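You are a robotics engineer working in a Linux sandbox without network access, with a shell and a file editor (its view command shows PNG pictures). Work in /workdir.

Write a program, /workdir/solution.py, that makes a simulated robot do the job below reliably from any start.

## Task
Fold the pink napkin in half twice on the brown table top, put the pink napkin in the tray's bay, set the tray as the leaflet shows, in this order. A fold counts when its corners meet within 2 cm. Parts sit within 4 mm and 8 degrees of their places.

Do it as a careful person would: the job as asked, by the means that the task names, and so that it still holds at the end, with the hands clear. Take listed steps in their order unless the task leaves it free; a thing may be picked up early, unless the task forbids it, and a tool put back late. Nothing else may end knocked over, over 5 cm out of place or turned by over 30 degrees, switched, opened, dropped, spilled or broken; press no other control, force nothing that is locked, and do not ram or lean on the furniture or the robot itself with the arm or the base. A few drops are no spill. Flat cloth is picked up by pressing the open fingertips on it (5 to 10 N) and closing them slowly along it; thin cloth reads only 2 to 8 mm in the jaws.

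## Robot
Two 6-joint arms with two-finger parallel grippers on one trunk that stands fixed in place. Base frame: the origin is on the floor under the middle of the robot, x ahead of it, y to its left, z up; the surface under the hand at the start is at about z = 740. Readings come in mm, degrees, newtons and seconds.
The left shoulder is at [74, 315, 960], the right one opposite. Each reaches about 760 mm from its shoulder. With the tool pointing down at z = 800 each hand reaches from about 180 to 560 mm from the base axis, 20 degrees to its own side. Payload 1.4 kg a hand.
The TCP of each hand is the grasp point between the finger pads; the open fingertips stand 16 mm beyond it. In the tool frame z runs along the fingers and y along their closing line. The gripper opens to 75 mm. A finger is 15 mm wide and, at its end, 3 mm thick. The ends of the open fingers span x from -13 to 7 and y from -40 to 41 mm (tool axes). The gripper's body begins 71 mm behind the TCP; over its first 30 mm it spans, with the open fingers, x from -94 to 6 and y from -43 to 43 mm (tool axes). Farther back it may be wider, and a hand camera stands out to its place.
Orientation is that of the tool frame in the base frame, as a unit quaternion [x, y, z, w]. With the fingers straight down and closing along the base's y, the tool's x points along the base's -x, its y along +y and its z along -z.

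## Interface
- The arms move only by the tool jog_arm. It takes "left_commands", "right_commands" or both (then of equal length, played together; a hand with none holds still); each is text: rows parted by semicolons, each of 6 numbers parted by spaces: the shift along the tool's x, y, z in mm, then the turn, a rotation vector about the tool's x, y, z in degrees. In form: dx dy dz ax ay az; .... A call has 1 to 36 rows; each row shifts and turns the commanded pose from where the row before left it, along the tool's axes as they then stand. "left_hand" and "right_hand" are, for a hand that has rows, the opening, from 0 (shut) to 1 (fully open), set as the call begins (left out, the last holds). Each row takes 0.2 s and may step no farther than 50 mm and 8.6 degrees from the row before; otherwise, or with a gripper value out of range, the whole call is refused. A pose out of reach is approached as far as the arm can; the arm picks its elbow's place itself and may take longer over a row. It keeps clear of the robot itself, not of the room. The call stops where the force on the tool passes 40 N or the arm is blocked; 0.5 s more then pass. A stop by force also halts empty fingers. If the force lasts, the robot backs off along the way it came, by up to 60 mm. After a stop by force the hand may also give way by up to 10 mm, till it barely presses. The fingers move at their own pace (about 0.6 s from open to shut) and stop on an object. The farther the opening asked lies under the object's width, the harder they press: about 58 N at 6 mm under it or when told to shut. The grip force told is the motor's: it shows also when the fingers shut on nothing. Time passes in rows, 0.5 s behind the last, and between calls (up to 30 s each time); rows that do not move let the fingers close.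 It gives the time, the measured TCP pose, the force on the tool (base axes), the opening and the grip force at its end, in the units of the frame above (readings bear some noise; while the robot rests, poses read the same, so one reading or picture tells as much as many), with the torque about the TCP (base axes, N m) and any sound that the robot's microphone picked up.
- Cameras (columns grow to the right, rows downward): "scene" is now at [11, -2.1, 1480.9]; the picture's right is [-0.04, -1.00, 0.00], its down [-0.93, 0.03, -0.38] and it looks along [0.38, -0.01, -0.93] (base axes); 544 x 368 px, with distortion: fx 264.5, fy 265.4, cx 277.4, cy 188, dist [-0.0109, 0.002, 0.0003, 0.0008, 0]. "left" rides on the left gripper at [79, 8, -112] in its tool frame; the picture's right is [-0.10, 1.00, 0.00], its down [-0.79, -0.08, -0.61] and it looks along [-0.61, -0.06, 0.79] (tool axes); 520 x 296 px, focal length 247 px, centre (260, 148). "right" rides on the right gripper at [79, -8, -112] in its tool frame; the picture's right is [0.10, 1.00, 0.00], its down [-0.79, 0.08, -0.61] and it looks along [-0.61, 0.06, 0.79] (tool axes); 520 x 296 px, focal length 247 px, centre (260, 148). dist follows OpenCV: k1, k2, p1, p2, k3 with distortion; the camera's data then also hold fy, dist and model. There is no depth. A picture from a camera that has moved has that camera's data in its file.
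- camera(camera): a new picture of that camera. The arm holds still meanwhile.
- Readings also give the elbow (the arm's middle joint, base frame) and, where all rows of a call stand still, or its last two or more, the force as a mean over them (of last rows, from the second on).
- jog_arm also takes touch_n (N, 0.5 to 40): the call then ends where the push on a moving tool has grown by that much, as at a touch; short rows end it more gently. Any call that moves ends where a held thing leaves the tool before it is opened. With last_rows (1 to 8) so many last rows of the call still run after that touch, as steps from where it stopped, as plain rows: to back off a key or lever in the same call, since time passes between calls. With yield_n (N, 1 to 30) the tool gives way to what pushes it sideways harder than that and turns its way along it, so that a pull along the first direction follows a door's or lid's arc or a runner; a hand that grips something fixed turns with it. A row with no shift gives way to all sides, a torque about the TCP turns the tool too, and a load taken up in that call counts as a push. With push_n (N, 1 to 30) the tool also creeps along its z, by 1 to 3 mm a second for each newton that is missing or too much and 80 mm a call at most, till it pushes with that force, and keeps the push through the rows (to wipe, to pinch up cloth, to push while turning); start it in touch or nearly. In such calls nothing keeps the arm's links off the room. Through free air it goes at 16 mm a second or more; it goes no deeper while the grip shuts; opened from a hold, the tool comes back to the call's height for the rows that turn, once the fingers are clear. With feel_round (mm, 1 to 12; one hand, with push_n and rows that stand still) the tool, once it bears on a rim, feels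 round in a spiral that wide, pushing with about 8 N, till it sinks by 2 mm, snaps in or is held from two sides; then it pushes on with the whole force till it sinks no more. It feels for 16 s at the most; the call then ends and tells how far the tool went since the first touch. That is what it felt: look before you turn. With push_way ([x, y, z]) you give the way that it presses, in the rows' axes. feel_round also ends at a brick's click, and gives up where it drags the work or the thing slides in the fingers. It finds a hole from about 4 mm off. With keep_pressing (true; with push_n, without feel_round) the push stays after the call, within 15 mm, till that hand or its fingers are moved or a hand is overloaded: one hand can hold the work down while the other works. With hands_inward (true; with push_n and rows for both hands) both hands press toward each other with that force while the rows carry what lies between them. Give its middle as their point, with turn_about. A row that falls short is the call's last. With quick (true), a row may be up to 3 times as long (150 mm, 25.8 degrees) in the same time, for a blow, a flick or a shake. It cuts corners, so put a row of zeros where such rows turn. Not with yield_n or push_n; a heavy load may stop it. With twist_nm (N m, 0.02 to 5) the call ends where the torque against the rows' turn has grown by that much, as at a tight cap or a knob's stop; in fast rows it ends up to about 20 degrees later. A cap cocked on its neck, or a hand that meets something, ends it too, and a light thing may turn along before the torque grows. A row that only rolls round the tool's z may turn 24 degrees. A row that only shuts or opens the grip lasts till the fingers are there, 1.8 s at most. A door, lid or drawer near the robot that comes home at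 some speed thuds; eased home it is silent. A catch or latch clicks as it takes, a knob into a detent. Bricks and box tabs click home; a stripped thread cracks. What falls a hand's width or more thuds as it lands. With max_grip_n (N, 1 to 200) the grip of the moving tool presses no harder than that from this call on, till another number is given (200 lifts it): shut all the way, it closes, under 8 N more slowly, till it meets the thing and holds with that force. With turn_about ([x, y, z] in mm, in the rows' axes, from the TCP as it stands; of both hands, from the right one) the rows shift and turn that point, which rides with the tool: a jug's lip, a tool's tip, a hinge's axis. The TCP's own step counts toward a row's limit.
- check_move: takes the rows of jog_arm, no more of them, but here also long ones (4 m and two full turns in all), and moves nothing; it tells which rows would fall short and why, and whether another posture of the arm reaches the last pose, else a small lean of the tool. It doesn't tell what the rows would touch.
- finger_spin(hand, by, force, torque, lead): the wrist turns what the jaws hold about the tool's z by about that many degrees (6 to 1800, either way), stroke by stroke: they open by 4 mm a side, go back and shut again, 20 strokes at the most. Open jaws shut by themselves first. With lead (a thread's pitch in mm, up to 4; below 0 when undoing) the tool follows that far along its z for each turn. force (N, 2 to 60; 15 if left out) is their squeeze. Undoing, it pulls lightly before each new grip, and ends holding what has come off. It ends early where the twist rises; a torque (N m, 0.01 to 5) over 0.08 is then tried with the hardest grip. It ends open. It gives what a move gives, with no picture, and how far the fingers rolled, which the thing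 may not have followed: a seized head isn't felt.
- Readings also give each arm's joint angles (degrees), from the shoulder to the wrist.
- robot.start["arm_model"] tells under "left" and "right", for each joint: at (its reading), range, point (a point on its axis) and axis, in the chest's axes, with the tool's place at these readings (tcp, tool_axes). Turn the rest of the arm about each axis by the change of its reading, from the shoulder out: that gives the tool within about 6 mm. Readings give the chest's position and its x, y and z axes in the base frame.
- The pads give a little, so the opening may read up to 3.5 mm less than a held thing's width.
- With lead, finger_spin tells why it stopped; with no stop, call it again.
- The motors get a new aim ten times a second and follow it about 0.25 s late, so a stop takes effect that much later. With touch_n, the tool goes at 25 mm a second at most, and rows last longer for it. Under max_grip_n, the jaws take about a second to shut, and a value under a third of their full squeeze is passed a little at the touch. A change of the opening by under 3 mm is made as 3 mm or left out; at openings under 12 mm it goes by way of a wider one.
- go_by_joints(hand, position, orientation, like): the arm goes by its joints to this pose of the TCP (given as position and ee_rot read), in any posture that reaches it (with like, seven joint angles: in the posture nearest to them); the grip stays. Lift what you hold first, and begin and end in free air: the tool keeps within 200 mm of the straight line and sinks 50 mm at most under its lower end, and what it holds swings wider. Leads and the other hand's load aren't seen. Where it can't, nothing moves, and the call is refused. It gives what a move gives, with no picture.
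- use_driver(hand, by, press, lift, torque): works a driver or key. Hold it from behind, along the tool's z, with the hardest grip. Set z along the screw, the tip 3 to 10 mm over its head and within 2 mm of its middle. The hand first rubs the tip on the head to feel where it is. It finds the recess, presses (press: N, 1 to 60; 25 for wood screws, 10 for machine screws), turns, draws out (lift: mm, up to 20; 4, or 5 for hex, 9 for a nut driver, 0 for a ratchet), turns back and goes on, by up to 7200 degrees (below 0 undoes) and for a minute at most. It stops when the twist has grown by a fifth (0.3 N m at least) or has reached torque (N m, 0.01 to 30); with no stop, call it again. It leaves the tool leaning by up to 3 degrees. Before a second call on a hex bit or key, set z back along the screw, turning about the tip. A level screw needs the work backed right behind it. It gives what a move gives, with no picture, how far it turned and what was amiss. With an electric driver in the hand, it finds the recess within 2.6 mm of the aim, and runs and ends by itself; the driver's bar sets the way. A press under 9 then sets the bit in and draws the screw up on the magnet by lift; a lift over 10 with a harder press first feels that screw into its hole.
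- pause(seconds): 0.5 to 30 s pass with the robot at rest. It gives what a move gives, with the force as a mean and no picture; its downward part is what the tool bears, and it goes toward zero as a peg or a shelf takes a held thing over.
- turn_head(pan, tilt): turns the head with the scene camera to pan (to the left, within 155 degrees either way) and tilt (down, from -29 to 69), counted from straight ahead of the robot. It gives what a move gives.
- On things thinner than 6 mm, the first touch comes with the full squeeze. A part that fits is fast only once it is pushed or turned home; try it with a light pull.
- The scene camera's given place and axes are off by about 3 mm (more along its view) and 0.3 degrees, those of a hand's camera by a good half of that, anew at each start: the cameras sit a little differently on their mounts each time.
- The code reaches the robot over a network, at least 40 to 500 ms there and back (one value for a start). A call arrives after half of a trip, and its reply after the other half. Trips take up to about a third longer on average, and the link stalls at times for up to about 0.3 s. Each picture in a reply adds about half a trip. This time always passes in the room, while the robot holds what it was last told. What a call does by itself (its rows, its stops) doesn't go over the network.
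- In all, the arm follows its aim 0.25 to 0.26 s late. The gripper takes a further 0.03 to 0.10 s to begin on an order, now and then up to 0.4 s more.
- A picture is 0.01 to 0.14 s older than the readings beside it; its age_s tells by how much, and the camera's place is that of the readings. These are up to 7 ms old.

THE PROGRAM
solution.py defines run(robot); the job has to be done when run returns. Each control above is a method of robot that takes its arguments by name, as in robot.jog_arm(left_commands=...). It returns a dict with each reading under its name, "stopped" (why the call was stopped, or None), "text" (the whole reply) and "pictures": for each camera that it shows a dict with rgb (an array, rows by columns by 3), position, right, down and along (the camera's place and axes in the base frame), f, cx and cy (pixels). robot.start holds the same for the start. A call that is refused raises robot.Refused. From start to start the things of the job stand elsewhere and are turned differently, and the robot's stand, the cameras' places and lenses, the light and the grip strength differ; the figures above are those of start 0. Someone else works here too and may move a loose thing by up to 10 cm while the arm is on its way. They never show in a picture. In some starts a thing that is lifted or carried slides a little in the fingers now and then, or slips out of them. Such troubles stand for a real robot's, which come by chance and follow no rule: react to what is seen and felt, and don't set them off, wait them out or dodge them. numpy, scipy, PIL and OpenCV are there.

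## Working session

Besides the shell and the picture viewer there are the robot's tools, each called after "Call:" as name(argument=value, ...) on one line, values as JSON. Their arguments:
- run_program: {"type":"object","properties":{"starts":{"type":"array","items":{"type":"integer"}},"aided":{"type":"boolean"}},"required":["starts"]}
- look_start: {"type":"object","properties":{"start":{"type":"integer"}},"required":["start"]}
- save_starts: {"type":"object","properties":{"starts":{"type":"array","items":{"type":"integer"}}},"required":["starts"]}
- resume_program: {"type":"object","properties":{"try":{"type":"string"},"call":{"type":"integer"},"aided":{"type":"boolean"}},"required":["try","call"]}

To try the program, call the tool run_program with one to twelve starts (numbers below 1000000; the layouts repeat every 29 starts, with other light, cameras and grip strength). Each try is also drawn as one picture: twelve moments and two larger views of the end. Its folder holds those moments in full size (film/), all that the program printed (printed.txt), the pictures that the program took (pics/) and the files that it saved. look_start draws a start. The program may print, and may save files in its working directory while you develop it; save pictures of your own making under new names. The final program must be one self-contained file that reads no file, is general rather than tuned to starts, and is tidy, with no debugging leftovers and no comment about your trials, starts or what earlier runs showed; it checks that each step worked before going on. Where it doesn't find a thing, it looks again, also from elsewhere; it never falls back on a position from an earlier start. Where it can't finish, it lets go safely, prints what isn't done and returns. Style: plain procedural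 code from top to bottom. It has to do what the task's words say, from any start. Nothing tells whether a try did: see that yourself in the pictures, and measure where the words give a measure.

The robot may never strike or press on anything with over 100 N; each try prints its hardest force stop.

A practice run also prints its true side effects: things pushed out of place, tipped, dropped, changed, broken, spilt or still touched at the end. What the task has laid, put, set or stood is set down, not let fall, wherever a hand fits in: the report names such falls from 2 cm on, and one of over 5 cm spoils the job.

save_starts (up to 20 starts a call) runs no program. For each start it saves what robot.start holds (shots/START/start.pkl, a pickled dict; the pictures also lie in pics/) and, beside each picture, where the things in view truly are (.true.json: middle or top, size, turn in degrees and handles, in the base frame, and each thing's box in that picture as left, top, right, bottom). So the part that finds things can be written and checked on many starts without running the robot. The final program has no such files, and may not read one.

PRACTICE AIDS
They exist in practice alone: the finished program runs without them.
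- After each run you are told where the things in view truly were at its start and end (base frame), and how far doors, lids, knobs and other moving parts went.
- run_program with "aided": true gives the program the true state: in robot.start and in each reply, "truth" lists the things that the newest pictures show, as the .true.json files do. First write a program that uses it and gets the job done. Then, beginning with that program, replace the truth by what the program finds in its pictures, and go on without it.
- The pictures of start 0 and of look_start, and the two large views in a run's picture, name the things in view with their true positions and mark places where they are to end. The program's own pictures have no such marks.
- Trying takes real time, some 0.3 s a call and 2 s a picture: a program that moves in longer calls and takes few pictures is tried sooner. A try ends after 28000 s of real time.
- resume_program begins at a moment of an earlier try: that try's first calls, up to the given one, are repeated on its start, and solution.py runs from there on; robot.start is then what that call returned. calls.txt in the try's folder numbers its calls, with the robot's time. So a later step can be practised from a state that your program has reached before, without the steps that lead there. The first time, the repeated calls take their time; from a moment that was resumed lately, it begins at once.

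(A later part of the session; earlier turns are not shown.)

```bash
cd /workdir/dev; cat src/60_main.py src/38_survey.py; cat devwrap.py
```

```text
# ---------------------------------------------------------------- the job

def put_aside(hand):
    """Set the load down on the table, at a spot where the hand has room, or else where it is."""
    load = ARM[hand].load
    if foot(hand)[2] < TABLE + 110 and ground_at(foot(hand)[None])[0]:
        glide(hand, raised(tool(hand), TABLE + 115 - 55 * (load.kind != 'rose') - foot(hand)[2]), 6, free=False)
    spots = np.vstack([free_spots(load.thing, relay_point())[:4], free_spots(load.thing, foot(hand), 200)[:4]])
    for goals in [shift(spots)] * (load.kind != 'rose') + [lying_poses(load.thing, spots)]:
        tools, rating, _ = best_poses(hand, load.thing, goals, inv(load.pose), load.width + 8, [12, 25])
        for pose in tools[rating > 0][np.argsort(-rating[rating > 0])[:9:4]]:
            if travel(hand, raised(pose, 16)):
                return set_down(hand, pose @ load.pose)
    lower(hand, tool(hand), tool(hand)[2, 3] - TABLE)
    release(hand, load_pose(hand))


def free_hands():
    """After a mishap: set down what is still held, and take both hands up."""
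    take_readings(WORLD.robot.pause(seconds=1))
    for arm in ARM.values():
        arm.push = np.zeros(3)
        if arm.load and not holds_load(arm):
            arm.load = None
    empty = [hand for hand in SIDE if ARM[hand].load is None]
    hanging = {hand: line(tool(hand), raised(tool(hand), TABLE + 40 - fingertips(hand)[2]), 9) for hand in empty
               if holds_cloth(hand) and ARM[hand].squeeze > 5 and fingertips(hand)[2] > TABLE + 50}
    if hanging:
        follow(hanging, free=False)
    for hand in empty:
        if tool(hand)[2, 3] < TABLE + 220:
            let_go(hand, 16)
    for hand in set(SIDE) - set(empty):
        travel(OTHER[hand], parking_pose(OTHER[hand]))
        put_aside(hand)
    park_both()


def persist(action, attempts=8):
    """Do a step, and try it again after a mishap."""
    for attempt in range(attempts):
        try:
            if attempt:
                free_hands()
                survey(anew=attempt % 2 == 0)
            return action()
        except Mishap as mishap:
            print('A mishap: %s.' % mishap)
            dbg('MISHAP', mishap)  # DEV
            last = mishap
    raise last


def with_room(cloth_step):
    """Do a step on the napkin. Where the hands lack room, more is cleared away; at last they lean farther."""
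    pitches = np.array([0, -6, 10, -14, -25, 20, -35, 30])
    for margin, count in ((30, 3), (55, 4), (85, 4), (85, 6), (85, 8)):
        try:
            clear_around_napkin(margin)
            return cloth_step(pitches[:count])
        except Crowded as crowded:
            dbg('CROWDED', margin)  # DEV
            last = crowded
    raise last


def lay_napkin_out():
    while WORLD.turns_due:
        with_room(turn_napkin_over)


def fold_once():
    lay_napkin_out()
    with_room(first_fold)


def halve(axis, fold):
    """Fold the napkin, unless it is folded along this axis already, and make sure that it is."""
    def is_folded():
        return napkin_frame(find_napkin())[1 + axis] < 0.65 * NAPKIN

    if not is_folded():
        fold()
        if not is_folded():
            raise Mishap('the napkin has not stayed folded')


def get_ready():
    """Find everything on the table, and the errors of both arms."""
    start_arms(WORLD.robot.start)
    rise_from_start()
    for pan, tilt in ((0, 60), (-10, 64), (8, 56), (0, 67)):
        take_readings(WORLD.robot.turn_head(pan=pan, tilt=tilt))
        scene = look('scene')
        if find_fittings(scene):
            break
    else:
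        raise Mishap('the tray is not to be seen')
    find_things([scene], [])
    for hand in SIDE:
        if not any(calibrate(hand, find_napkin()) for _ in range(3)):
            raise Mishap('the %s camera does not agree with the head camera' % hand)
        if hand == 'left':
            survey(anew=True)


def run(robot):
    WORLD.robot = robot
    jobs = [('lay the napkin out', lay_napkin_out),
            ('fold it', lambda: halve(X, fold_once)),
            ('fold it again', lambda: halve(Y, second_fold)),
            ('put it in the bay', put_napkin_in_bay)]
    jobs += [('set the ' + step.kind, lambda step=step: set_part(step)) for step in STEPS]
    done = 0
    try:
        get_ready()
        checkpoint(0)  # DEV
        for _, action in jobs:
            persist(action)
            done += 1
            checkpoint(done)  # DEV
    except Mishap as mishap:
        print('Stopped, because %s. Not done: %s.' % (mishap, ', '.join(name for name, _ in jobs[done:])))
    for _ in range(3):
        try:
            return free_hands()
        except Mishap as mishap:
            print('A mishap while letting go: %s.' % mishap)


# ---------------------------------------------------------------- finding the things

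# Coloured bands of the things: the tints against the table's, and from what height to what height.
BANDS = {'bottle': [((-0.44, -0.04, -0.38), 50, 122), ((0.11, -0.3, 0.0), 138, 182)],
         'sleeve': [((0.33, -0.04, -0.3), 30, 44)],
         'vase': [((-0.29, 0.22, 0.15), 12, 78)],
         'block': [((0.04, -0.18, 0.25), 25, 43)],
         'flute': [((-0.21, 0.16, -0.55), 118, 118)],
         'rose': [((0.55, 0.2, -0.15), 106, 110), ((-0.3, -0.03, -0.15), 4, 90)]}
LYING_BANDS = {**BANDS, 'sleeve': [((0.25, -0.04, 0.0), 8, 40)],
               'flute': [((-0.15, 0.09, 0.47), 12, 106)]}
KINDS = ('bottle', 'sleeve', 'vase', 'block', 'flute', 'flute', 'rose')


def table_cells(size):
    return cells(WORLD.table[:2] - TABLE_HALF + 12, WORLD.table[:2] + TABLE_HALF - 12, size).reshape(-1, 3)


def likeness(view, colour):
    """How much each pixel has this colour, from 0 for the table's own colour to 1."""
    if not hasattr(view, 'tints'):
        spots = table_cells(12)
        pixels = project(view, spots[gap_to_fittings(spots + 5 * UP) > 10])[None]
        bare = sample(view.hidden | napkin_mask(view), pixels, 1.0)[0] == 0
        view.tints = tints(view)
        if bare.sum() > 12:
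            WORLD.wood[view.camera] = np.median(sample(view.tints, pixels)[0][bare], 0)
        view.tints -= WORLD.wood.get(view.camera, WORLD.wood['scene'])
    weights = np.array([1, 1, 0.3])
    return np.clip(1.2 - 1.3 * norm((view.tints - colour) * weights, axis=-1) / norm(colour * weights), 0, 1)


def colour_scores(views, kind, poses):
    """How well the pictures show a thing's colours at each pose, and other colours beside it."""
    axes, total = poses[:, None, :3, 2], 0
    bands = (BANDS if poses[0, 2, 2] > 0.8 else LYING_BANDS)[kind]
    for colour, low, high in bands:
        z = np.linspace(low, high, int((high - low) / 16) + 1 + (high > low))[:, None]
        middles, radius, found, seen = place_of(poses)[:, None] + z * axes, radius_at(kind, z), 0, 0
        for view in views:
            side = unit(np.cross(axes, place_of(view.pose) - middles))
            ways = np.array([0 * side, side, -side, np.cross(side, axes), np.cross(axes, side)])
            inside = project(view, middles + 0.55 * radius * ways)
            beside = project(view, middles + (radius + 7) * ways[1:3])
            image = likeness(view, colour) * ~view.hidden
            weight = 1 - sample(view.hidden, inside, 1.0).mean(0)
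            found += (sample(image, inside).mean(0) - 0.8 * weight * sample(image, beside).mean(0)).mean(1)
            seen += weight.mean(1)
        total += found / (seen + 0.3)
    return total / len(bands)


def lying_pose(kind, point, yaw, along=0.5):
    """A thing on its side with its top toward a heading and this share of its length over a point."""
    slope = {'rose': 7.0, 'flute': 3.0}.get(kind, 0.0)
    rest = 9.5 if kind == 'rose' else max(radius for _, radius in PROFILE[kind])
    middle = point + (0.5 - along) * height_of(kind) * level(yaw) + rest * UP
    return shift(middle) @ turn(Z, yaw) @ turn(Y, 90 - slope) @ shift([0, 0, -height_of(kind) / 2])


def table_top(view):
    """The view with the leaflet and all that lies beyond the table masked."""
    pixels = np.dstack(np.indices(view.hidden.shape)[::-1])
    board = carried(WORLD.leaflet @ turn(Y, 36), np.array(list(product((0, 40), (-215, 215), (0, 335)))))
    beyond = gap_to_edge(on_plane(view, pixels, TABLE)) < 4
    return Record(**{**vars(view), 'hidden': view.hidden | beyond | covered(view, [board], 2)})


def lying_candidates(views, kind, spots):
    """Poses on the side that have the first coloured band where that colour shows most."""
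    colour, low, high = LYING_BANDS[kind][0]
    along = (low + high) / 2 / height_of(kind)
    lifted = spots + radius_at(kind, (low + high) / 2) * UP
    shown = sum(sample(likeness(view, colour) * ~view.hidden, project(view, lifted)) for view in views)
    spots = spots[np.argsort(-shown)[:250]]
    return np.concatenate([lying_pose(kind, spots, yaw, along) for yaw in np.arange(0.0, 360, 6)])


def surface_points(thing):
    heights = np.linspace(0, height_of(thing.kind), int(height_of(thing.kind) / 12) + 2)[:, None, None]
    return carried(thing.pose, radius_at(thing.kind, heights) * level(np.arange(0, 360, 30)) + heights * UP)


def hide(view, things):
    """The view with these things masked."""
    slices = [rings[k:k + 2].reshape(-1, 3) for rings in map(surface_points, things) for k in range(len(rings) - 1)]
    return Record(**{**vars(view), 'hidden': view.hidden | covered(view, slices, 1)})


def middle_of(thing):
    return place_of(thing.pose @ shift([0, 0, height_of(thing.kind) / 2]))


def upright(thing):
    return thing.pose[2, 2] > 0.8


def loose_things():
    return [thing for thing in WORLD.things if thing.seat is None]


def forget(thing):
    WORLD.things = [other for other in WORLD.things if other is not thing]


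def refit(views, thing, off=7):
    """Fit a thing that rests on the table or, less evenly, on the tray. Gives how well its outline agrees."""
    rough = ground_at(surface_points(thing)).any()
    spread = [off, off, 2 + 4 * rough, 0.5 + 4 * rough, 0.5 + 4 * rough, 0.5 if upright(thing) else 5]
    pose, agree = fit_thing(views, thing, thing.pose, spread, shift(middle_of(thing)))
    if agree > 0.3:
        thing.pose = pose
    return agree


def is_clear(thing):
    """Whether both its colours and its outline speak for a thing that has been found."""
    return thing.kind == 'block' or (thing.agree > 0.28 and thing.score + thing.agree > 0.68)


def search(views, kind, spots):
    """The thing that the pictures show best. One that has been upset may lie on its side."""
    choices = [] if kind == 'rose' else [(views, shift(spots))]
    if kind == 'rose' or (WORLD.surveyed and kind != 'block'):
        tops = [table_top(view) for view in views]
        choices.append((tops, lying_candidates(tops, kind, spots)))
    found = []
    for pictures, poses in choices:
        scores = colour_scores(pictures, kind, poses)
        for _ in range(3):
            pose = poses[scores.argmax()]
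            for angle in (0, 180) if kind in ('flute', 'sleeve') and pose[2, 2] < 0.8 else (0,):
                thing = Record(kind=kind, pose=pose, score=scores.max(), seat=None, shown=0)
                thing.pose = nudged(pose, shift(middle_of(thing)), np.array([0.0, 0, 0, 0, 0, angle]))
                thing.agree = 0 if kind == 'block' else np.nan_to_num(refit(views, thing))
                found.append(thing)
            if any(map(is_clear, found)):
                break
            scores[norm(place_of(poses - pose), axis=1) < 50] = 0
    return max(found, key=lambda thing: thing.score + thing.agree)


def find_things(views, known):
    """Add what is missing to the things known, the clearest first. Gives whether all were clearly seen."""
    WORLD.things, kinds, views = list(known), list(KINDS), [hide(view, known) for view in views]
    for thing in known:
        kinds.remove(thing.kind)
    for kind in kinds:
        spots = table_cells(4)
        if WORLD.surveyed and kind != 'block':
            spots += ground_at(spots)[:, None] * UP
        above = spots + (20 if WORLD.surveyed else 10) * UP
        gaps = [gap_to_fittings(above)] + [gap_to_thing(thing, above) for thing in WORLD.things]
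        thing = search(views, kind, spots[np.min(gaps, 0) > (-4 if kind == 'rose' else 4)])
        if thing.score > 0.18 and thing.score + thing.agree > 0.4:
            WORLD.things.append(thing)
            views = [hide(view, [thing]) for view in views]
    return len(WORLD.things) == len(KINDS) and all(map(is_clear, WORLD.things[len(known):]))


def showing(view, thing):
    """How well a picture shows a thing at or just beside its place."""
    beside = cells((-8, -8), (8, 8), 4).reshape(-1, 3) - TABLE * UP
    return colour_scores([view], thing.kind, shift(beside) @ thing.pose).max()


def find_tray_again(scene):
    tray, agree = fit_tray(scene, WORLD.tray, hide(scene, WORLD.things).hidden)
    if agree > 70:
        WORLD.tray = levelled(tray)
    else:
        find_fittings(scene)
    for thing in WORLD.things:
        if thing.seat is not None:
            thing.pose = WORLD.tray @ thing.seat


def tours(known):
    """Lists of (target, yaw, pitch) for closer looks: at what has been found anew, then all over."""
    if known and len(WORLD.things) == len(KINDS):
        yield [(middle_of(thing), yaw, pitch) for thing in WORLD.things[len(known):]
               for yaw, pitch in ((0, -10), (50, 25), (-50, 25))]
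    for stops in (((-250, 355, 0, -10), (0, 335, 0, 0), (-170, 5, 0, 0)),
                  ((-130, 315, 50, 20), (-130, 235, -50, 20)),
                  ((-100, -250, 0, 10), (-100, -350, 45, 25))):
        yield [(WORLD.table + [x, y, 30], yaw, pitch) for x, y, yaw, pitch in stops]


def survey(anew=False):
    """Look whether all stands where it was, and find what does not from several sides."""
    park_both()
    scene = look('scene')
    find_tray_again(scene)
    doubted = [kind for kind in KINDS if anew and (kind != 'block' or not WORLD.surveyed)]
    known = [thing for thing in WORLD.things if thing.seat is not None
             or (thing.kind not in doubted and showing(scene, thing) > 0.5 * thing.shown - 0.05)]
    if len(known) < len(KINDS):
        dbg('survey lost', *['%s %.2f/%.2f' % (t.kind[:2], showing(scene, t), t.shown) for t in WORLD.things if known and not any(t is k for k in known)])  # DEV
        views = [scene]
        find_things(views, known)
        for tour in tours(known):
            for target, yaw, pitch in tour:
                hand = 'left' if target[1] > WORLD.table[1] - 150 else 'right'
                views += filter(None, [peek(hand, target, yaw, pitch, distance=400, slant=24)])
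            park_both()
            if find_things(views, known):
                break
        tell_things()  # DEV
    WORLD.surveyed = True
    for thing in WORLD.things:
        thing.shown = showing(scene, thing)

# ================= DEV
import pickle, time, copy, traceback
np.set_printoptions(precision=1,suppress=True,linewidth=170)
class Stop(Exception): pass
CAP=1e9;STOP=99;START=None
LOG=[];TRUTH={};LASTT=[]
class Proxy:
    def __init__(s,r):
        s.r=r;s.start=r.start;s.Refused=r.Refused;s.n=0;s.note('start',{},dict(r.start))
    def note(s,name,kw,r):
        r={k:v for k,v in r.items()}
        if 'clock' in r: s.last=r
        if r.get('truth'): LASTT[:]=r['truth']
        for t in r.get('truth') or []:
            k=t['name'].split()[-1];c=t.get('centre',t.get('top'))
            if k=='flute':
                ks=[q for q in ('flute','flute2') if q in TRUTH]
                d=[norm(np.subtract(TRUTH[q]['centre'],c)) for q in ks]
                k=ks[int(np.argmin(d))] if d and (min(d)<60 or len(d)==2) else ('flute2' if d else 'flute')
            TRUTH[k]=t
        LOG.append((name,kw,r,copy.deepcopy(ARM)))
    def __getattr__(s,name):
        def f(**kw):
            if s.last['clock']>CAP: raise Stop()
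            s.n+=1
            try: r=getattr(s.r,name)(**kw)
            except s.Refused as e:
                s.n-=1;LOG.append((name,kw,{'refused':str(e)},None));dbg('REFUSED',name,str(e)[:150]);raise
            s.note(name,kw,r)
            if r.get('stopped'): dbg('STOPPED',r['stopped'],{k:v for k,v in kw.items() if 'comm' not in k})
            return r
        return f
DBG=[]
def dbg(*a):
    DBG.append('#%d t%.0f '%(WORLD.robot.n,WORLD.robot.last['clock'])+' '.join(('%.1f'%x if isinstance(x,float) else str(x)) for x in a))
def checkpoint(tag):
    if START is not None and isinstance(tag,int) and tag<=START: return
    w={k:v for k,v in vars(WORLD).items() if k!='robot'}
    pickle.dump((WORLD.robot.n,ARM,w,TRUTH),open('ck_%s.pkl'%tag,'wb'));dbg('CHECKPOINT',tag)
    if tag in (1,2,3,4,10): r4('NAP%d'%tag)
    if tag==STOP: look('scene');raise Stop()
def truth_world():
    WORLD.things=[]
    for k,t in TRUTH.items():
        kind=k.rstrip('2');c=np.array(t.get('centre',t.get('top')))
        if kind in PROFILE:
            WORLD.things.append(Record(kind=kind,pose=shift(c)@turn(Z,t['yaw'])@turn(Y,t['tilt'])@shift([0,0,-height_of(kind)/2])))
        if kind=='tray': WORLD.tray=shift([*c[:2],TABLE])@turn(Z,t['yaw']+90)
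        if kind=='leaflet': WORLD.leaflet=shift([*c[:2],TABLE])@turn(Z,t['yaw']+90)@shift([-96,0,0])
_run=globals().get('run')
def run(robot):
    WORLD.robot=Proxy(robot)
    if START is not None:
        global get_ready,persist
        _persist=persist;n=[0]
        def get_ready(): restore()
        def persist(a,*k):
            n[0]+=1
            if n[0]>START: return _persist(a,*k)
    try: (globals().get('body') or _run)(WORLD.robot)
    except Stop: pass
    except Exception: dbg('EXC',*[l.strip()[:110] for l in traceback.format_exc().split('\n') if l.strip() and not set(l.strip())<=set('~^')][-3:])
    finally:
        pickle.dump(LOG,open('log.pkl','wb'));open('dbg.txt','w').write('\n'.join(DBG)+'\n')
LAYOUT={(603,378):0,(278,215):1,(583,229):2,(562,297):3,(503,307):4,(424,164):5,(528,261):6,(493,328):7,(749,272):8,(621,155):9,(356,279):10,(326,409):11,(502,239):12,(342,347):13,(661,153):14,(300,249):15,(758,259):16,(437,183):17,(525,255):18,(363,192):19,(657,259):20,(432,391):21,(733,363):22,(296,235):23,(618,318):24,(591,390):25,(444,197):26,(335,436):27,(672,304):28}
def layout():
    c=TRUTH['bottle']['centre'][:2];return LAYOUT[min(LAYOUT,key=lambda k:norm(np.subtract(k,c)))]
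def nap(tag=''):
    t=TRUTH['napkin'];c=np.array(t['own_corners']);dbg(tag,'NAP',c.astype(int).tolist(),'top',t['top_z'],'open',t['lies_open']);return c
def restore():
    import base64
    st=WORLD.robot.start;cks=[pickle.loads(base64.b64decode(c)) for c in CK]
    n,arm,w,t=min(cks,key=lambda c:sum(norm(place_of(chain(h,c[1][h].joints)[-1])-st[h+'_position']) for h in SIDE) if 'left_position' in st else 0)
    for a in arm.values():
        pass
    ARM.update(arm);vars(WORLD).update(w);TRUTH.update(t);WORLD.robot.n=n
def gaps(tag=''):
    T=nap(tag);d=norm(T[:,None,:2]-T[None,:,:2],axis=-1);dbg('GAPS',d[np.triu_indices(4,1)].round())
def C(): return np.array(TRUTH['napkin']['own_corners']) if AIDED() else np.zeros((4,3))
def r4(tag):
    if not AIDED(): return dbg(tag,[ARM[h].width for h in SIDE])
    c=C();r=c-c[0];d=norm(c[:,None]-c[None],axis=-1)
    s=('c3',r[3].astype(int),'c1',r[1].astype(int),'c2-c1',(c[2]-c[1]).astype(int)) if d.max()>100 else ('x',r[:,0].astype(int),'y',r[:,1].astype(int),'z',r[:,2].astype(int),'MAX',d.max())
    dbg(tag,'c0',c[0].astype(int),*s,'top',TRUTH['napkin']['top_z']-740,[ARM[h].width for h in SIDE])

def true_c(kind,near):
    c=[t for t in LASTT if t['name'].split()[-1]==kind]
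    return min(c,key=lambda t:norm(np.subtract(t['centre'],near))) if c else None
def tell_left(thing,pose,agree,seat):
    t=true_c(thing.kind,middle_of(thing)) if AIDED() else None
    o=['left',thing.kind,'%.2f'%agree,I(place_of(thing.pose-pose))]
    if t is not None: o+=['true',I(np.array(t['centre'])-middle_of(Record(kind=thing.kind,pose=pose))),'t%d'%t['tilt']]
    dbg(*o)
def AIDED(): return bool(TRUTH)
def tell_things():
    o=[]
    for t in WORLD.things:
        if t.seat is None:
            c=middle_of(t);d=min([norm((np.array(u['centre'])-c)[:2]) for k,u in TRUTH.items() if k.rstrip('2')==t.kind],default=-1)
            o.append('%s%s %d/%d %s'%(t.kind[:2],'' if upright(t) else '_',100*t.score,100*t.agree,('%d'%d if d<9 else '!!%d'%d)))
    dbg(len(WORLD.things),' | '.join(o))
def show_plan(thing,p):
    dbg('plan',p.hand,thing.kind,'h%d p%d w%d'%(p.grip[2,3],round(np.degrees(np.arccos(-p.grip[2,2]))),p.width),I(place_of(p.take)[:2]),'to',I(place_of(p.goal)[:2]),'room %d'%p.room)
def true_hole(step):
    T=TRUTH['tray'];return place_of(shift([*T['centre'][:2],TABLE])@turn(Z,T['yaw']+90)@shift([HOLE_X,HOLES[step.hole][0],8+step.rim]))
def true_rel(step):
    est=load_pose('right');h=height_of(step.kind)/2
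    t=true_c(step.kind,place_of(est)+h*UP)
    if t is None: return np.full(3,99.),-1
    return np.array(t['centre'])-h*est[:3,2]-true_hole(step),t['tilt']
def I(v): return ','.join('%d'%round(x) for x in v)
def tell_aim(step,mouth,ahead):
    if not AIDED(): return
    rel,tilt=true_rel(step);dbg('AIM err',I(foot('right')-mouth-step.beyond*ahead-rel),'t%d'%tilt)
def tell_depth(tag,step,mouth,aim=None):
    o='%s %d'%(tag,mouth[2]-foot('right')[2])
    if aim is not None: o+='[%s]'%I((foot('right')-place_of(aim))[:2])
    if AIDED() and LOOKS:
        look('right');rel,tilt=true_rel(step);o+='(%s t%d)'%(I(rel),tilt)
    dbg('D',o)
LOOKS=False
PEEP=False
def peep(tag):
    if PEEP: look('right');dbg('PEEP',tag)
```

```bash
cd /workdir/runs; ls -d 079*; d=$(ls -d 079*506*); sed -n '/CHECKPOINT 9/,$p' $d/dbg.txt | head -150
```

```text
079_start494
079_start495
079_start499
079_start501
079_start504
079_start506
079_start507
079_start509
079_start512
079_start514
079_start517
079_start521
#647 t1258 CHECKPOINT 9
#650 t1264 plan left flute h55 p35 w69 595,303 to 400,-109 room 40
#653 t1272 confirm 0.79 [-0.7 -1.9  0. ]
#657 t1281 gripped 44.1 of 45.0
#660 t1289   load 0.86 1 [ 4.7 -3.   1.5] tilt [-1.9  1.9]
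#665 t1296   lags [0.3 2.1 4.6 6.6]
#670 t1303 left flute 0.86 0,-3,1 true -5,3,0 t0
#673 t1310 plan right flute h55 p40 w69 397,-114 to 556,-481 room 47
#677 t1318 confirm 0.53 [ 1.5  4.1 -0.9]
#680 t1326 gripped 44.1 of 45.0
#685 t1341   load 0.48 6 [-5.  -5.1 -6.4] tilt [1.9 2.8]
#685 t1341   hole 0.03 [7.4 4.3 0. ]
#687 t1344   load 0.73 1 [-2.8 -0.9 -3.9] tilt [1.8 3. ]
#687 t1344   hole 0.33 [11.9  3.4  0. ]
#688 t1347 AIM err -12,5,0 t1
#694 t1355   lags [ 1.1  3.7  5.6  8.  10.3]
#694 t1355 D touch -2
#698 t1360   load 0.77 1 [-1.7 -4.8 -1. ] tilt [2.  1.9]
#698 t1360   hole 0.00 [14.5 -2.5 -0. ]
#698 t1360 AIM err -8,5,-1 t2
#699 t1364   run up [-1.9 -0.5 -6. ]
#700 t1366   run up [2.7 0.1 4.3]
#701 t1369   run up [ 1.3 -0.5  4.4]
#702 t1372   run up [ 1.4 -1.3  3.5]
#703 t1375   run up [-0.  -0.3  3.1]
#709 t1382   lags [ 4.5 -0.3  1.5  3.9  3.   4.5]
#709 t1382 D low 0[1,-1]
#710 t1388 D wob 0[-3,-1]
#714 t1392   load 0.84 1 [-0.3 -0.1 -0.6] tilt [-0.1  0.2]
#714 t1392   hole 0.00 [-19.5  16.5  -0. ]
#714 t1392 AIM err -9,3,-1 t2
#715 t1396   run up [-3.2  4.8 -4.9]
#716 t1399   run up [ 0.5 -1.5 -0.1]
#717 t1402   run up [-0.1 -0.1  1. ]
#723 t1408   lags [ 0.6  0.  -0.6  1.1  3.5  5.7]
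#723 t1408 D low 1[-1,3]
#724 t1415 D wob 0[-1,1]
#727 t1418   load 0.88 1 [-0.3  0.1 -1. ] tilt [ 0.2 -0.6]
#727 t1418   hole 0.00 [16.5  7.5 -0. ]
#727 t1418 AIM err -9,3,-1 t2
#728 t1421   run up [ 1.2 -0.5  0.4]
#729 t1424   run up [-1.  -1.4  0.6]
#730 t1427   run up [1.2 1.4 0.5]
#731 t1430   run up [-0.1  0.2 -1.9]
#735 t1434   lags [-1.5 -1.8  0.5  2.9]
#735 t1434 D low 2[0,2]
#736 t1441 D wob 1[-2,3]
#739 t1444   load 0.86 1 [-0.3 -0.2  0.4] tilt [ 0.2 -0.2]
#739 t1444   hole 0.00 [-19.5 -19.5  -0. ]
#739 t1444 AIM err -8,3,-1 t1
#740 t1447   run up [ 0.3 -1.8 -0.9]
#741 t1450   run up [ 0.1  0.9 -2.4]
#745 t1454   lags [-1.3 -0.8  0.8  3.3]
#745 t1454 D low 2[1,1]
#746 t1461 D wob 1[-1,0]
#749 t1464   load 0.91 1 [-0.1  0.2 -0.2] tilt [-0.3 -0.5]
#749 t1464   hole 0.00 [-15.5  16.5  -0. ]
#749 t1464 AIM err -10,1,-2 t1
#759 t1477   lags [ 2.5  0.4 -0.6  1.1  2.3  1.8  4.1  6.   8.8]
#759 t1477 D touch 2
#762 t1480   load 0.91 1 [0.4 0.2 0.4] tilt [-0.2 -0.6]
#762 t1480   hole 0.00 [-19.5 -19.5   0. ]
#762 t1480 AIM err -11,1,0 t1
#763 t1484   run up [-0.3  0.8  0.6]
#768 t1490   lags [0.6 0.4 0.9 3.2 5.5]
#768 t1490 D low 0[1,0]
#769 t1496 D wob -2[-2,0]
#772 t1499   load 0.98 1 [-0.5 -0.8  0.2] tilt [-0.4  0.6]
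#772 t1499   hole 0.00 [-16.5  16.5   0. ]
#772 t1499 AIM err -11,-1,1 t1
#773 t1502   run up [-1.8  3.3 -0.5]
#774 t1505   run up [-1.  -2.8  0.2]
#775 t1508   run up [-1.   2.4 -1.6]
#776 t1510   run up [ 0.4 -2.9  1. ]
#777 t1513   run up [0.5 1.1 0.5]
#781 t1518   lags [-1.2  1.2  1.6  3.7]
#781 t1518 D low -1[0,2]
#782 t1524 D wob -2[-2,0]
#786 t1529   load 0.95 1 [0.1 0.5 0.5] tilt [ 0.3 -0.6]
#786 t1529   hole 0.00 [16.5 13.5  0. ]
#786 t1529 AIM err -10,0,3 t2
#787 t1532   run up [ 0.6 -0.9 -0.7]
#788 t1535   run up [-0.5  0.4 -2.7]
#791 t1538   lags [0.  2.4 4.5]
#791 t1538 D low -1[0,-1]
#792 t1545 D wob -2[0,0]
#794 t1548 MISHAP the flute does not go in
#800 t1564   load 0.68 1 [7.6 2.6 6.6] tilt [-4.1 -1.9]
#805 t1571   lags [ 4.   5.1  7.4 10.1]
#810 t1578 left flute 0.88 6,6,1 true 2,10,0 t0
#814 t1584 plan right flute h55 p40 w69 404,-104 to 556,-481 room 48
#816 t1590 confirm 0.67 [ 2.1  3.  -1.2]
#820 t1599 gripped 43.7 of 45.0
#827 t1615   load 0.84 1 [-0.4 -1.8  3.6] tilt [0.1 0.9]
#827 t1615   hole 0.26 [3.  4.2 0. ]
#829 t1618   load 0.81 1 [ 3.7 -1.9  3.4] tilt [0.1 1. ]
#829 t1618   hole 0.67 [8.5 1.7 0. ]
#830 t1621 AIM err -6,2,4 t1
#836 t1628   lags [-0.3  1.8  4.1  6.4  8.7]
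#836 t1628 D touch -4
#839 t1631   load 0.84 1 [-5.1 -0.5 -3.2] tilt [1.6 0.6]
#839 t1631   hole 0.23 [-5.2  3.7  0. ]
#839 t1631 AIM err -4,8,-3 t2
#840 t1635   run up [ 0.1 -1.8  0.4]
#841 t1638   run up [1.4 0.5 0.1]
#842 t1640   run up [-1.1 -0.1 -1.6]
#847 t1647   lags [-0.3  1.5  2.1  2.1  4.4]
#847 t1647 D low 2[1,-2]
#848 t1653 D wob 1[0,-4]
#851 t1656   load 0.89 1 [-0.5  0.2 -0.4] tilt [-0.2  0.5]
#851 t1656   hole 0.23 [-6.9 -0.1  0. ]
#851 t1656 AIM err -6,5,-3 t0
#852 t1660   run up [-2.3  1.9  0.7]
#853 t1662   run up [ 0.4  2.  -0.6]
#854 t1665   run up [ 1.  -1.3  0.9]
#855 t1668   run up [-1.1 -0.5  0.9]
#861 t1675   lags [-0.3  0.6 -0.7  0.1  2.2  4.3]
#861 t1675 D low 2[-1,0]
#862 t1681 D wob 1[-1,-1]
#865 t1684   load 0.86 1 [-0.1 -0.8  0.3] tilt [0.3 0.2]
#865 t1684   hole 0.18 [-6.8  1.1  0. ]
#865 t1684 AIM err -5,7,-3 t1
#866 t1688   run up [-1.7 -1.2  1.8]
#867 t1690   run up [-0.4  0.  -1.7]
#872 t1696   lags [-0.6  0.6  0.1  2.5  4.8]
#872 t1696 D low 2[-3,0]
#873 t1703 D wob 1[-2,-1]
#876 t1706   load 0.79 1 [-0.3  0.3 -0. ] tilt [-0.2 -0. ]
#876 t1706   hole 0.17 [-5.8  2.5  0. ]
#876 t1706 AIM err -5,6,-1 t1
#877 t1709   run up [-0.2  0.   0.6]
#884 t1718   lags [2.4 1.7 1.9 1.7 2.7 5.  7.2]
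#884 t1718 D low 2[-1,-1]
#885 t1724 D wob 1[-1,-1]
#888 t1727   load 0.95 1 [ 0.2 -0.4 -0.2] tilt [0.2 0. ]
#888 t1727   hole 0.20 [-5.7  1.5  0. ]
#888 t1727 AIM err -5,5,-1 t1
#896 t1738   lags [ 1.4  1.1 -0.6  0.7  3.1  5.5  8. ]
#896 t1738 D touch 2
#900 t1742   load 0.82 1 [-0.7  0.2  0.3] tilt [ 0.1 -0.4]
#900 t1742   hole 0.16 [-6.1  2.5  0. ]
#900 t1742 AIM err -7,5,2 t1
#901 t1746   run up [ 3.8 -0.1  2.9]
#902 t1749   run up [-0.9  0.4  1. ]
#909 t1757   lags [4.2 4.5 4.3 4.  4.6 7.2 9.6]
#909 t1757 D low 0[1,0]
#910 t1764 D wob -1[0,-2]
#913 t1766   load 0.86 1 [ 0.3 -0.2 -0. ] tilt [-0.   0.7]
#913 t1766   hole 0.22 [-6.3  0.6  0. ]
#913 t1766 AIM err -7,3,0 t0
```

```bash
cd /workdir/dev; cat src/34_find.py src/30_vision.py
```

```text
# ---------------------------------------------------------------- table, leaflet and tray

def cells(low, high, size):
    """The middles of a grid on the table, indexed by x and y."""
    x, y = np.meshgrid(*(np.arange(a, b + 0.01, size) for a, b in zip(low, high)), indexing='ij')
    return np.dstack([x, y, np.full_like(x, TABLE)])


def match_shape(view, image, height, shape, yaws):
    """The level pose at which the image is highest within a shape and lowest around it."""
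    grid, patch = cells((100, -750), (1060, 750), 4), cells((-280, -280), (280, 280), 4)
    photo = sample(image, project(view, grid + height * UP), float(np.median(image)))
    found = []
    for yaw in yaws:
        inside, outside = shape(*np.moveaxis(carried(turn(Z, -yaw), patch)[..., :2], -1, 0))
        score = cv2.filter2D(photo, -1, inside / inside.sum() - outside / outside.sum())
        score = score[40:-40, 40:-100]
        found.append((score.max(), yaw, grid[40:-40, 40:-100].reshape(-1, 3)[score.argmax()]))
    score, yaw, point = max(found, key=lambda entry: entry[0])
    return shift(point) @ turn(Z, yaw), score


def find_table(view, warmth):
    """The middle of the table's top. Its front face shows as well, which adds a little to it."""
    grid = cells((40, -1000), (1240, 1000), 4)
    beyond = (abs(cells(-TABLE_HALF - 20, TABLE_HALF + 20, 4)[..., :2]) - TABLE_HALF).max(-1)
    inside, outside = (beyond < 0) & (beyond > -24), beyond > 0
    photo = sample(warmth, project(view, grid), float(np.median(warmth)))
    score = cv2.filter2D(photo, -1, inside / inside.sum() - outside / outside.sum(),
                         borderType=cv2.BORDER_REPLICATE)
    return grid.reshape(-1, 3)[score.argmax()] + [6, 0, 0]


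def leaflet_shape(x, y):
    """The white foot of the leaflet, whose frame lies in the middle of its front edge."""
    inside = (x > 0) & (x < 70) & (abs(y) < 205) & ((x < 20) | (abs(y) > 170))
    return inside, ((x < 0) & (x > -20) & (abs(y) < 210)) | ((x > 0) & (x < 70) & (abs(abs(y) - 255) < 25))


def tray_shape(x, y):
    beyond = np.maximum(abs(x) - TRAY_HALF[0], abs(y) - TRAY_HALF[1])
    hole = np.any([np.hypot(x - HOLE_X, y - at) < radius for at, radius in HOLES.values()], 0)
    return (beyond < 0) & ((beyond > -30) | (x > RAIL_FRONT)) & ~hole, ((beyond > 8) & (beyond < 32)) | hole


def rail_edges():
    """Points on the edges of the rail's top in the tray's frame, and the way into the wood."""
    around, across, along = level(np.arange(0, 360, 7.5)), np.linspace(-125, 125, 50), np.linspace(70, 135, 16)
    edges = [([HOLE_X, at, 0] + radius * around, around) for at, radius in HOLES.values()]
    edges += [(np.c_[0 * across + x, across, 0 * across], [way, 0, 0])
              for x, way in ((RAIL_FRONT, 1), (TRAY_HALF[0], -1))]
    edges += [(np.c_[along, 0 * along + side * TRAY_HALF[1], 0 * along], [0, -side, 0]) for side in (1, -1)]
    return (np.vstack([points for points, _ in edges]) + RAIL_TOP * UP,
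            np.vstack([np.broadcast_to(way, points.shape) for points, way in edges]))


def picture_normals(view, points, ways, tangents):
    """Unit vectors in the picture across an edge, toward the side that ways points to."""
    pixels = project(view, points)
    across = unit(project(view, points + 0.3 * tangents) - pixels)[..., ::-1] * [1, -1]
    return across * np.sign((across * (project(view, points + 0.3 * ways) - pixels)).sum(-1, keepdims=True))


def fit_tray(view, pose, blocked=None):
    """Refine the tray's pose by the edges of its rail. Also gives how many edge points agree."""
    points, ways = rail_edges()
    image = cv2.GaussianBlur(100 * np.log(view.rgb[..., :2].mean(-1) + 10), (0, 0), 0.7)
    spread, change = np.array([8, 8, 3, 0.7, 0.7, 3]), np.zeros(6)
    pivot = shift([HOLE_X, 0, RAIL_TOP])
    scale = view.focal[0] / norm(place_of(pose @ pivot) - place_of(view.pose))

    def moved(step):
        return pose @ pivot @ step_pose(step) @ inv(pivot)

    for reach in np.maximum(np.array([10, 7, 4, 2.5, 1.5]) * scale, 1.5):
        now = moved(change)
        spots, inward = carried(now, points), ways @ now[:3, :3].T
        normals = picture_normals(view, spots, inward, np.cross(inward, UP))
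        found, steep = find_edges(view, image, project(view, spots), normals, reach, blocked)
        good = steep > 2.5

        def misses(step):
            return ((project(view, carried(moved(step), points)) - found) * normals).sum(1)[good]

        change = least_squares(lambda step: soften(np.r_[misses(step), step / spread], reach / 5, 6), change).x
    return moved(change), int((abs(misses(change)) < 0.6).sum())


def levelled(pose):
    return shift([*place_of(pose)[:2], TABLE]) @ turn(Z, heading(pose[:3, 0]))


def find_fittings(view):
    """Table, leaflet and tray in a picture of the head camera."""
    red, blue, bright = np.moveaxis(tints(view), -1, 0)
    WORLD.table = find_table(view, np.clip(red, 0.05, 0.25) - 0.1 * np.clip(bright, 4.2, 5.2))
    WORLD.leaflet, white = match_shape(view, bright - 2 * abs(red), 0, leaflet_shape, range(-24, 25, 3))
    yellow = np.maximum(red / 2 - blue, np.median((red / 2 - blue)[80:180, 140:400]))
    tray, oak = match_shape(view, yellow + 0.1 * bright, 24, tray_shape, range(-24, 25, 3))
    tray, agree = fit_tray(view, tray)
    WORLD.tray = levelled(tray)
    dbg('fittings', WORLD.table, 'leaf', pose_step(WORLD.leaflet)[[0, 1, 5]], '%.2f' % white, 'tray', pose_step(WORLD.tray)[[0, 1, 5]], '%.2f' % oak, agree)  # DEV
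    return agree > 100


def find_hole(view, centre, radius):
    """Where the rim of a dark hole lies on the level of this point, and how much of it shows."""
    bright, around = cv2.GaussianBlur(view.rgb.mean(-1), (0, 0), 0.8), level(np.arange(0, 360, 3))

    def across_rim(image, centres, band):
        rings = radius + band * np.array([-1, 1])[:, None, None, None]
        return sample(image, project(view, centres[:, None] + rings * around), 1.0)

    centres = centre + cells((-18, -18), (18, 18), 1).reshape(-1, 3) - TABLE * UP
    inside, outside = np.log(across_rim(bright, centres, 1.3) + 10)
    rise = np.clip(outside - inside, -0.4, 0.4) * (across_rim(view.hidden, centres, 1.3).max(0) == 0)
    best = rise.sum(1).argmax()
    shown = rise[best] > 0.2
    centres = centres[best] + cells((-1.5, -1.5), (1.5, 1.5), 0.1).reshape(-1, 3) - TABLE * UP
    inside, outside = across_rim(bright, centres, 0.6)
    return centres[(outside - inside)[:, shown].sum(1).argmax()], shown.mean()

# ---------------------------------------------------------------- pictures

def camera_pose(view, errors):
    return true_pose(view.camera, view.joints, errors) @ shift(errors[9:]) @ view.mount


def project(view, points, pose=None):
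    local = carried(inv(view.pose if pose is None else pose), points.reshape(-1, 3))
    flat = local[:, :2] / np.maximum(local[:, 2:], 1)
    flat = flat * (1 + view.bulge * np.minimum((flat ** 2).sum(1, keepdims=True), 3))
    return (flat * view.focal + view.centre).reshape(points.shape[:-1] + (2,))


def on_plane(view, pixels, height, pose=None):
    """Where the rays of these pixels meet a level plane."""
    pose = view.pose if pose is None else pose
    flat = (pixels - view.centre) / view.focal
    flat = flat / (1 + view.bulge * (flat ** 2).sum(-1, keepdims=True))
    rays = flat @ pose[:3, :2].T + pose[:3, 2]
    return place_of(pose) + rays * (height - pose[2, 3]) / np.minimum(rays[..., 2:], -0.02)


def sample(image, pixels, outside=0.0):
    count = pixels.size // 2
    grid = np.resize(pixels.astype(np.float32), (count // 1000 + 1, 1000, 2))
    values = cv2.remap(image.astype(np.float32), grid, None, cv2.INTER_LINEAR,
                       borderMode=cv2.BORDER_CONSTANT, borderValue=(outside,) * 4)
    return values.reshape((-1,) + image.shape[2:])[:count].reshape(pixels.shape[:-1] + image.shape[2:])


def covered(view, point_sets, grow=0):
    """The mask of the convex hulls of these point sets."""
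    mask = np.zeros(view.rgb.shape[:2], np.uint8)
    for points in point_sets:
        pixels = np.clip(project(view, points), -3000, 3000).round().astype(np.int32)
        cv2.fillConvexPoly(mask, cv2.convexHull(pixels), 1)
    return cv2.dilate(mask, np.ones((2 * grow + 1,) * 2, np.uint8)) > 0


def look(camera):
    """A picture with its camera's true pose and a mask of what the own fingers hide."""
    raw = WORLD.robot.camera(camera=camera)['pictures'][camera]
    pose = shift(raw['position'])
    pose[:3, :3] = np.transpose([raw['right'], raw['down'], raw['along']])
    view = Record(camera=camera, rgb=np.asarray(raw['rgb'], np.float32), pose=pose,
                  focal=np.array([raw['f'], raw.get('fy', raw['f'])]),
                  centre=np.array([raw['cx'], raw['cy']]), bulge=raw.get('dist', [0])[0])
    view.hidden = np.zeros(view.rgb.shape[:2], bool)
    if camera in ARM:
        arm = ARM[camera]
        view.joints, view.mount = arm.joints, inv(chain(camera, arm.joints)[-1]) @ pose
        view.pose = camera_pose(view, arm.errors)
        fingers = [finger_points(arm.width, side) for side in (1, -1)]
        pieces = [points[abs(points[:, 2] - z) < 7] for points in fingers for z in FINGER[1:, 0] + 6]
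        pieces.append(np.array(list(product((-88, 8), (-50, 50), (-62, -90)))))
        view.hidden = covered(view, [carried(tool(camera), points) for points in pieces], 5)
    for hand in set(SIDE) - {camera}:
        points, radii = body_points(hand, tool(hand), ARM[hand].width)
        depths = carried(inv(view.pose), points)[:, 2]
        mask = view.hidden.astype(np.uint8)
        for pixel, radius, depth in zip(project(view, points), radii + 7, depths):
            if depth > 40:
                cv2.circle(mask, tuple(int(v) for v in pixel), int(radius * view.focal[0] / depth), 1, -1)
        view.hidden = mask > 0
    return view


def find_edges(view, image, pixels, normals, reach, blocked=None, rising=None):
    """Along each normal, where the image rises most steeply, and by how much a pixel.

    In an image of several planes any change counts, except at the pixels marked as rising.
    """
    steps = np.arange(-reach - 0.5, reach + 0.51, 0.25)
    spots = pixels[:, None] + steps[:, None] * normals[:, None]
    values = sample(image, spots)
    slopes = values[:, 4:] - values[:, :-4]
    if image.ndim == 3:
        slopes = np.where(rising[:, None], slopes.sum(-1), norm(slopes, axis=-1))
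    best = slopes.argmax(1)
    good = sample(view.hidden if blocked is None else blocked, spots, 1.0).max(1) == 0
    good &= (best > 0) & (best < slopes.shape[1] - 1)
    return pixels + steps[2:-2][best, None] * normals, slopes.max(1) * good


def tints(view, blur=0.8):
    """Log ratios of red to green and of blue to green, and the log brightness."""
    logs = np.log(cv2.GaussianBlur(view.rgb, (0, 0), blur) + 4)
    return np.dstack([logs[..., 0] - logs[..., 1], logs[..., 2] - logs[..., 1], logs.mean(-1)])


# ---------------------------------------------------------------- the napkin's outline

def true_tints(view):
    """Tints against the robot's own grey, which fills the foot of every picture."""
    colours = tints(view)
    return np.moveaxis(colours - np.median(colours[-30:, 200:320], (0, 1)), -1, 0)


def napkin_mask(view):
    red, blue, bright = true_tints(view)
    pink = (red + blue > 0.14) & (blue > -0.07) & (red > 0.07) & (red < 0.62) & (bright > 0.2) & ~view.hidden
    pink = cv2.morphologyEx(pink.astype(np.uint8), cv2.MORPH_OPEN, np.ones((3, 3)))
    count, labels, stats, _ = cv2.connectedComponentsWithStats(pink, connectivity=4)
    sizes = stats[1:, cv2.CC_STAT_AREA]
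    return np.isin(labels, 1 + np.flatnonzero(sizes > max(150, 0.08 * sizes.max(initial=0))))


def napkin_edge(view):
    """Pixels along the napkin's outline, in order. Seen from the head, the arms may cross it."""
    mask = napkin_mask(view)
    contours = cv2.findContours(mask.astype(np.uint8), cv2.RETR_EXTERNAL, cv2.CHAIN_APPROX_NONE)[0]
    if not contours:
        return np.zeros((0, 2))
    pixels = np.vstack(contours)[:, 0].astype(float)
    rise = np.gradient(cv2.GaussianBlur(mask.astype(np.float32), (0, 0), 2))
    inward = unit(sample(np.dstack(rise[::-1]), pixels))
    image = cv2.GaussianBlur(view.rgb[..., 0] + view.rgb[..., 2], (0, 0), 0.7)
    pixels, steep = find_edges(view, image, pixels, inward, 3)
    red, blue, _ = true_tints(view)
    on_wood = sample(red - blue, pixels - 3 * inward) > 0.17
    at_edge = gap_to_edge(on_plane(view, pixels, TABLE)) < 25
    return pixels[(steep > 0.35 * np.percentile(steep, 80) + 3) & (on_wood | at_edge | (view.camera in ARM))]


# ---------------------------------------------------------------- calibration

def outline_field(outline):
    """A function that gives the signed distance of points from a closed outline."""
    middle = outline.mean(0)[:2]
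    mask = np.zeros((1400, 1400), np.uint8)
    cv2.fillPoly(mask, [((outline[:, :2] - middle) * 32 + 700 * 16).round().astype(np.int32)], 1, shift=4)
    field = cv2.distanceTransform(1 - mask, cv2.DIST_L2, 0) - cv2.distanceTransform(mask, cv2.DIST_L2, 0)
    field = cv2.GaussianBlur(field.astype(float) / 2, (0, 0), 4)
    return lambda points: map_coordinates(
        field, ((points[:, :2] - middle) * 2 + 700).T[::-1], order=1, mode='nearest')


def fit_errors(hand, views, outline):
    """Fit the arm's errors so that its views of the napkin agree with the head camera's.

    The head camera's outline is coarse, so it may swell as a whole and at each of some knots.
    """
    field, middle, knots = outline_field(outline), outline.mean(0), np.arange(0, 360, 12)
    spread = np.r_[np.full(6, 3.0), 6, 6, 4, np.full(3, 1.7), 2.0, np.full(len(knots), 0.8)]

    def misses(guess):
        gaps = []
        for view in views:
            points = on_plane(view, view.edge, TABLE + 1.5, camera_pose(view, guess[:12]))
            swell = guess[12] + np.interp(heading(points - middle), knots, guess[13:], period=360)
            sharpness = 100 * (view.pose[2, 3] - TABLE) / ((points - place_of(view.pose)) ** 2).sum(1)
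            gaps.append((field(points) - swell) * sharpness)
        return np.r_[np.concatenate(gaps), 0.4 * guess / spread]

    guess = np.zeros(len(spread))
    for scale in (10, 3, 1, 0.3):
        guess = least_squares(lambda g: soften(misses(g), scale, len(spread)), guess,
                              x_scale=spread, ftol=1e-3, max_nfev=25).x
    return guess[:12], 3 * np.median(abs(misses(guess)[:-len(spread)]))


def soften(misses, scale, priors=0):
    """Residuals whose squares give a Cauchy loss; the last ones, the priors, stay as they are."""
    soft = np.sign(misses) * scale * np.sqrt(np.log1p((misses / scale) ** 2))
    return np.where(np.arange(len(misses)) < len(misses) - priors, soft, misses)


def peek(hand, target, yaw=0, pitch=5, roll=0, distance=360, room=45, slant=31):
    """A picture from about this side that has the target at a slant to the fingers."""
    tries = np.array(list(product((0, -20, 20, -45, 45), (0, 10, 20, 30, 45, -10), (0, 50, 100, 160, -40))))
    back = CAMERA + (distance + tries[:, 2:]) * turn(Y, -slant)[:3, 2]
    poses = tool_pose(target, bearing(hand, target) + yaw + tries[:, 0], pitch + tries[:, 1], roll) @ shift(-back)
    cost = abs(tries) @ [1, 1, 0.2]
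    usable = (clearance(hand, poses) > room) & (leeway(hand, poses) > 7)
    for pose in poses[usable][cost[usable].argsort()][:3]:
        if travel(hand, pose, rooms=(room, 0.7 * room), **{hand + '_hand': 1.0}):
            return look(hand)
    return None


def calibrate(hand, outline):
    """Find the arm's errors from pictures of the flat napkin."""
    middle, views = (outline.max(0) + outline.min(0)) / 2, []
    for side in ((0, 5, 0), (45, 25, 0), (0, 35, 0), (-45, 25, 0), (0, 15, -60), (0, -15, 0), (0, 15, 60)):
        view = peek(hand, middle, *side)
        if view:
            view.edge = napkin_edge(view)[::3]
            views += [view] * (len(view.edge) > 40)
    if len(views) < 4:
        return False
    ARM[hand].errors, miss = fit_errors(hand, views, outline)
    dbg('cal', hand, len(views), ARM[hand].errors, 'miss %.2f' % miss)  # DEV
    return miss < 1.5
```

```bash
cd /workdir/dev; cat t89.py; python3 t89.py 079_start506 676 700 3; cp /tmp/m.png /tmp/m1.png; python3 t89.py 079_start506 816 866 3
```

```text
from off import *
# t89.py run from to cols [scale]: all pictures between two calls
run,a,b,c=sys.argv[1],int(sys.argv[2]),int(sys.argv[3]),int(sys.argv[4]);ims=[]
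for v in views(run):
    if a<=v.n<=b:
        im=np.zeros((368,544,3),np.uint8);x=bgr(v,1);im[:x.shape[0],:x.shape[1]]=x
        cv2.putText(im,'%d %s'%(v.n,v.camera),(2,14),0,.5,(0,255,0),1);ims.append(im)
mont(ims,c,'/tmp/m.png')
```

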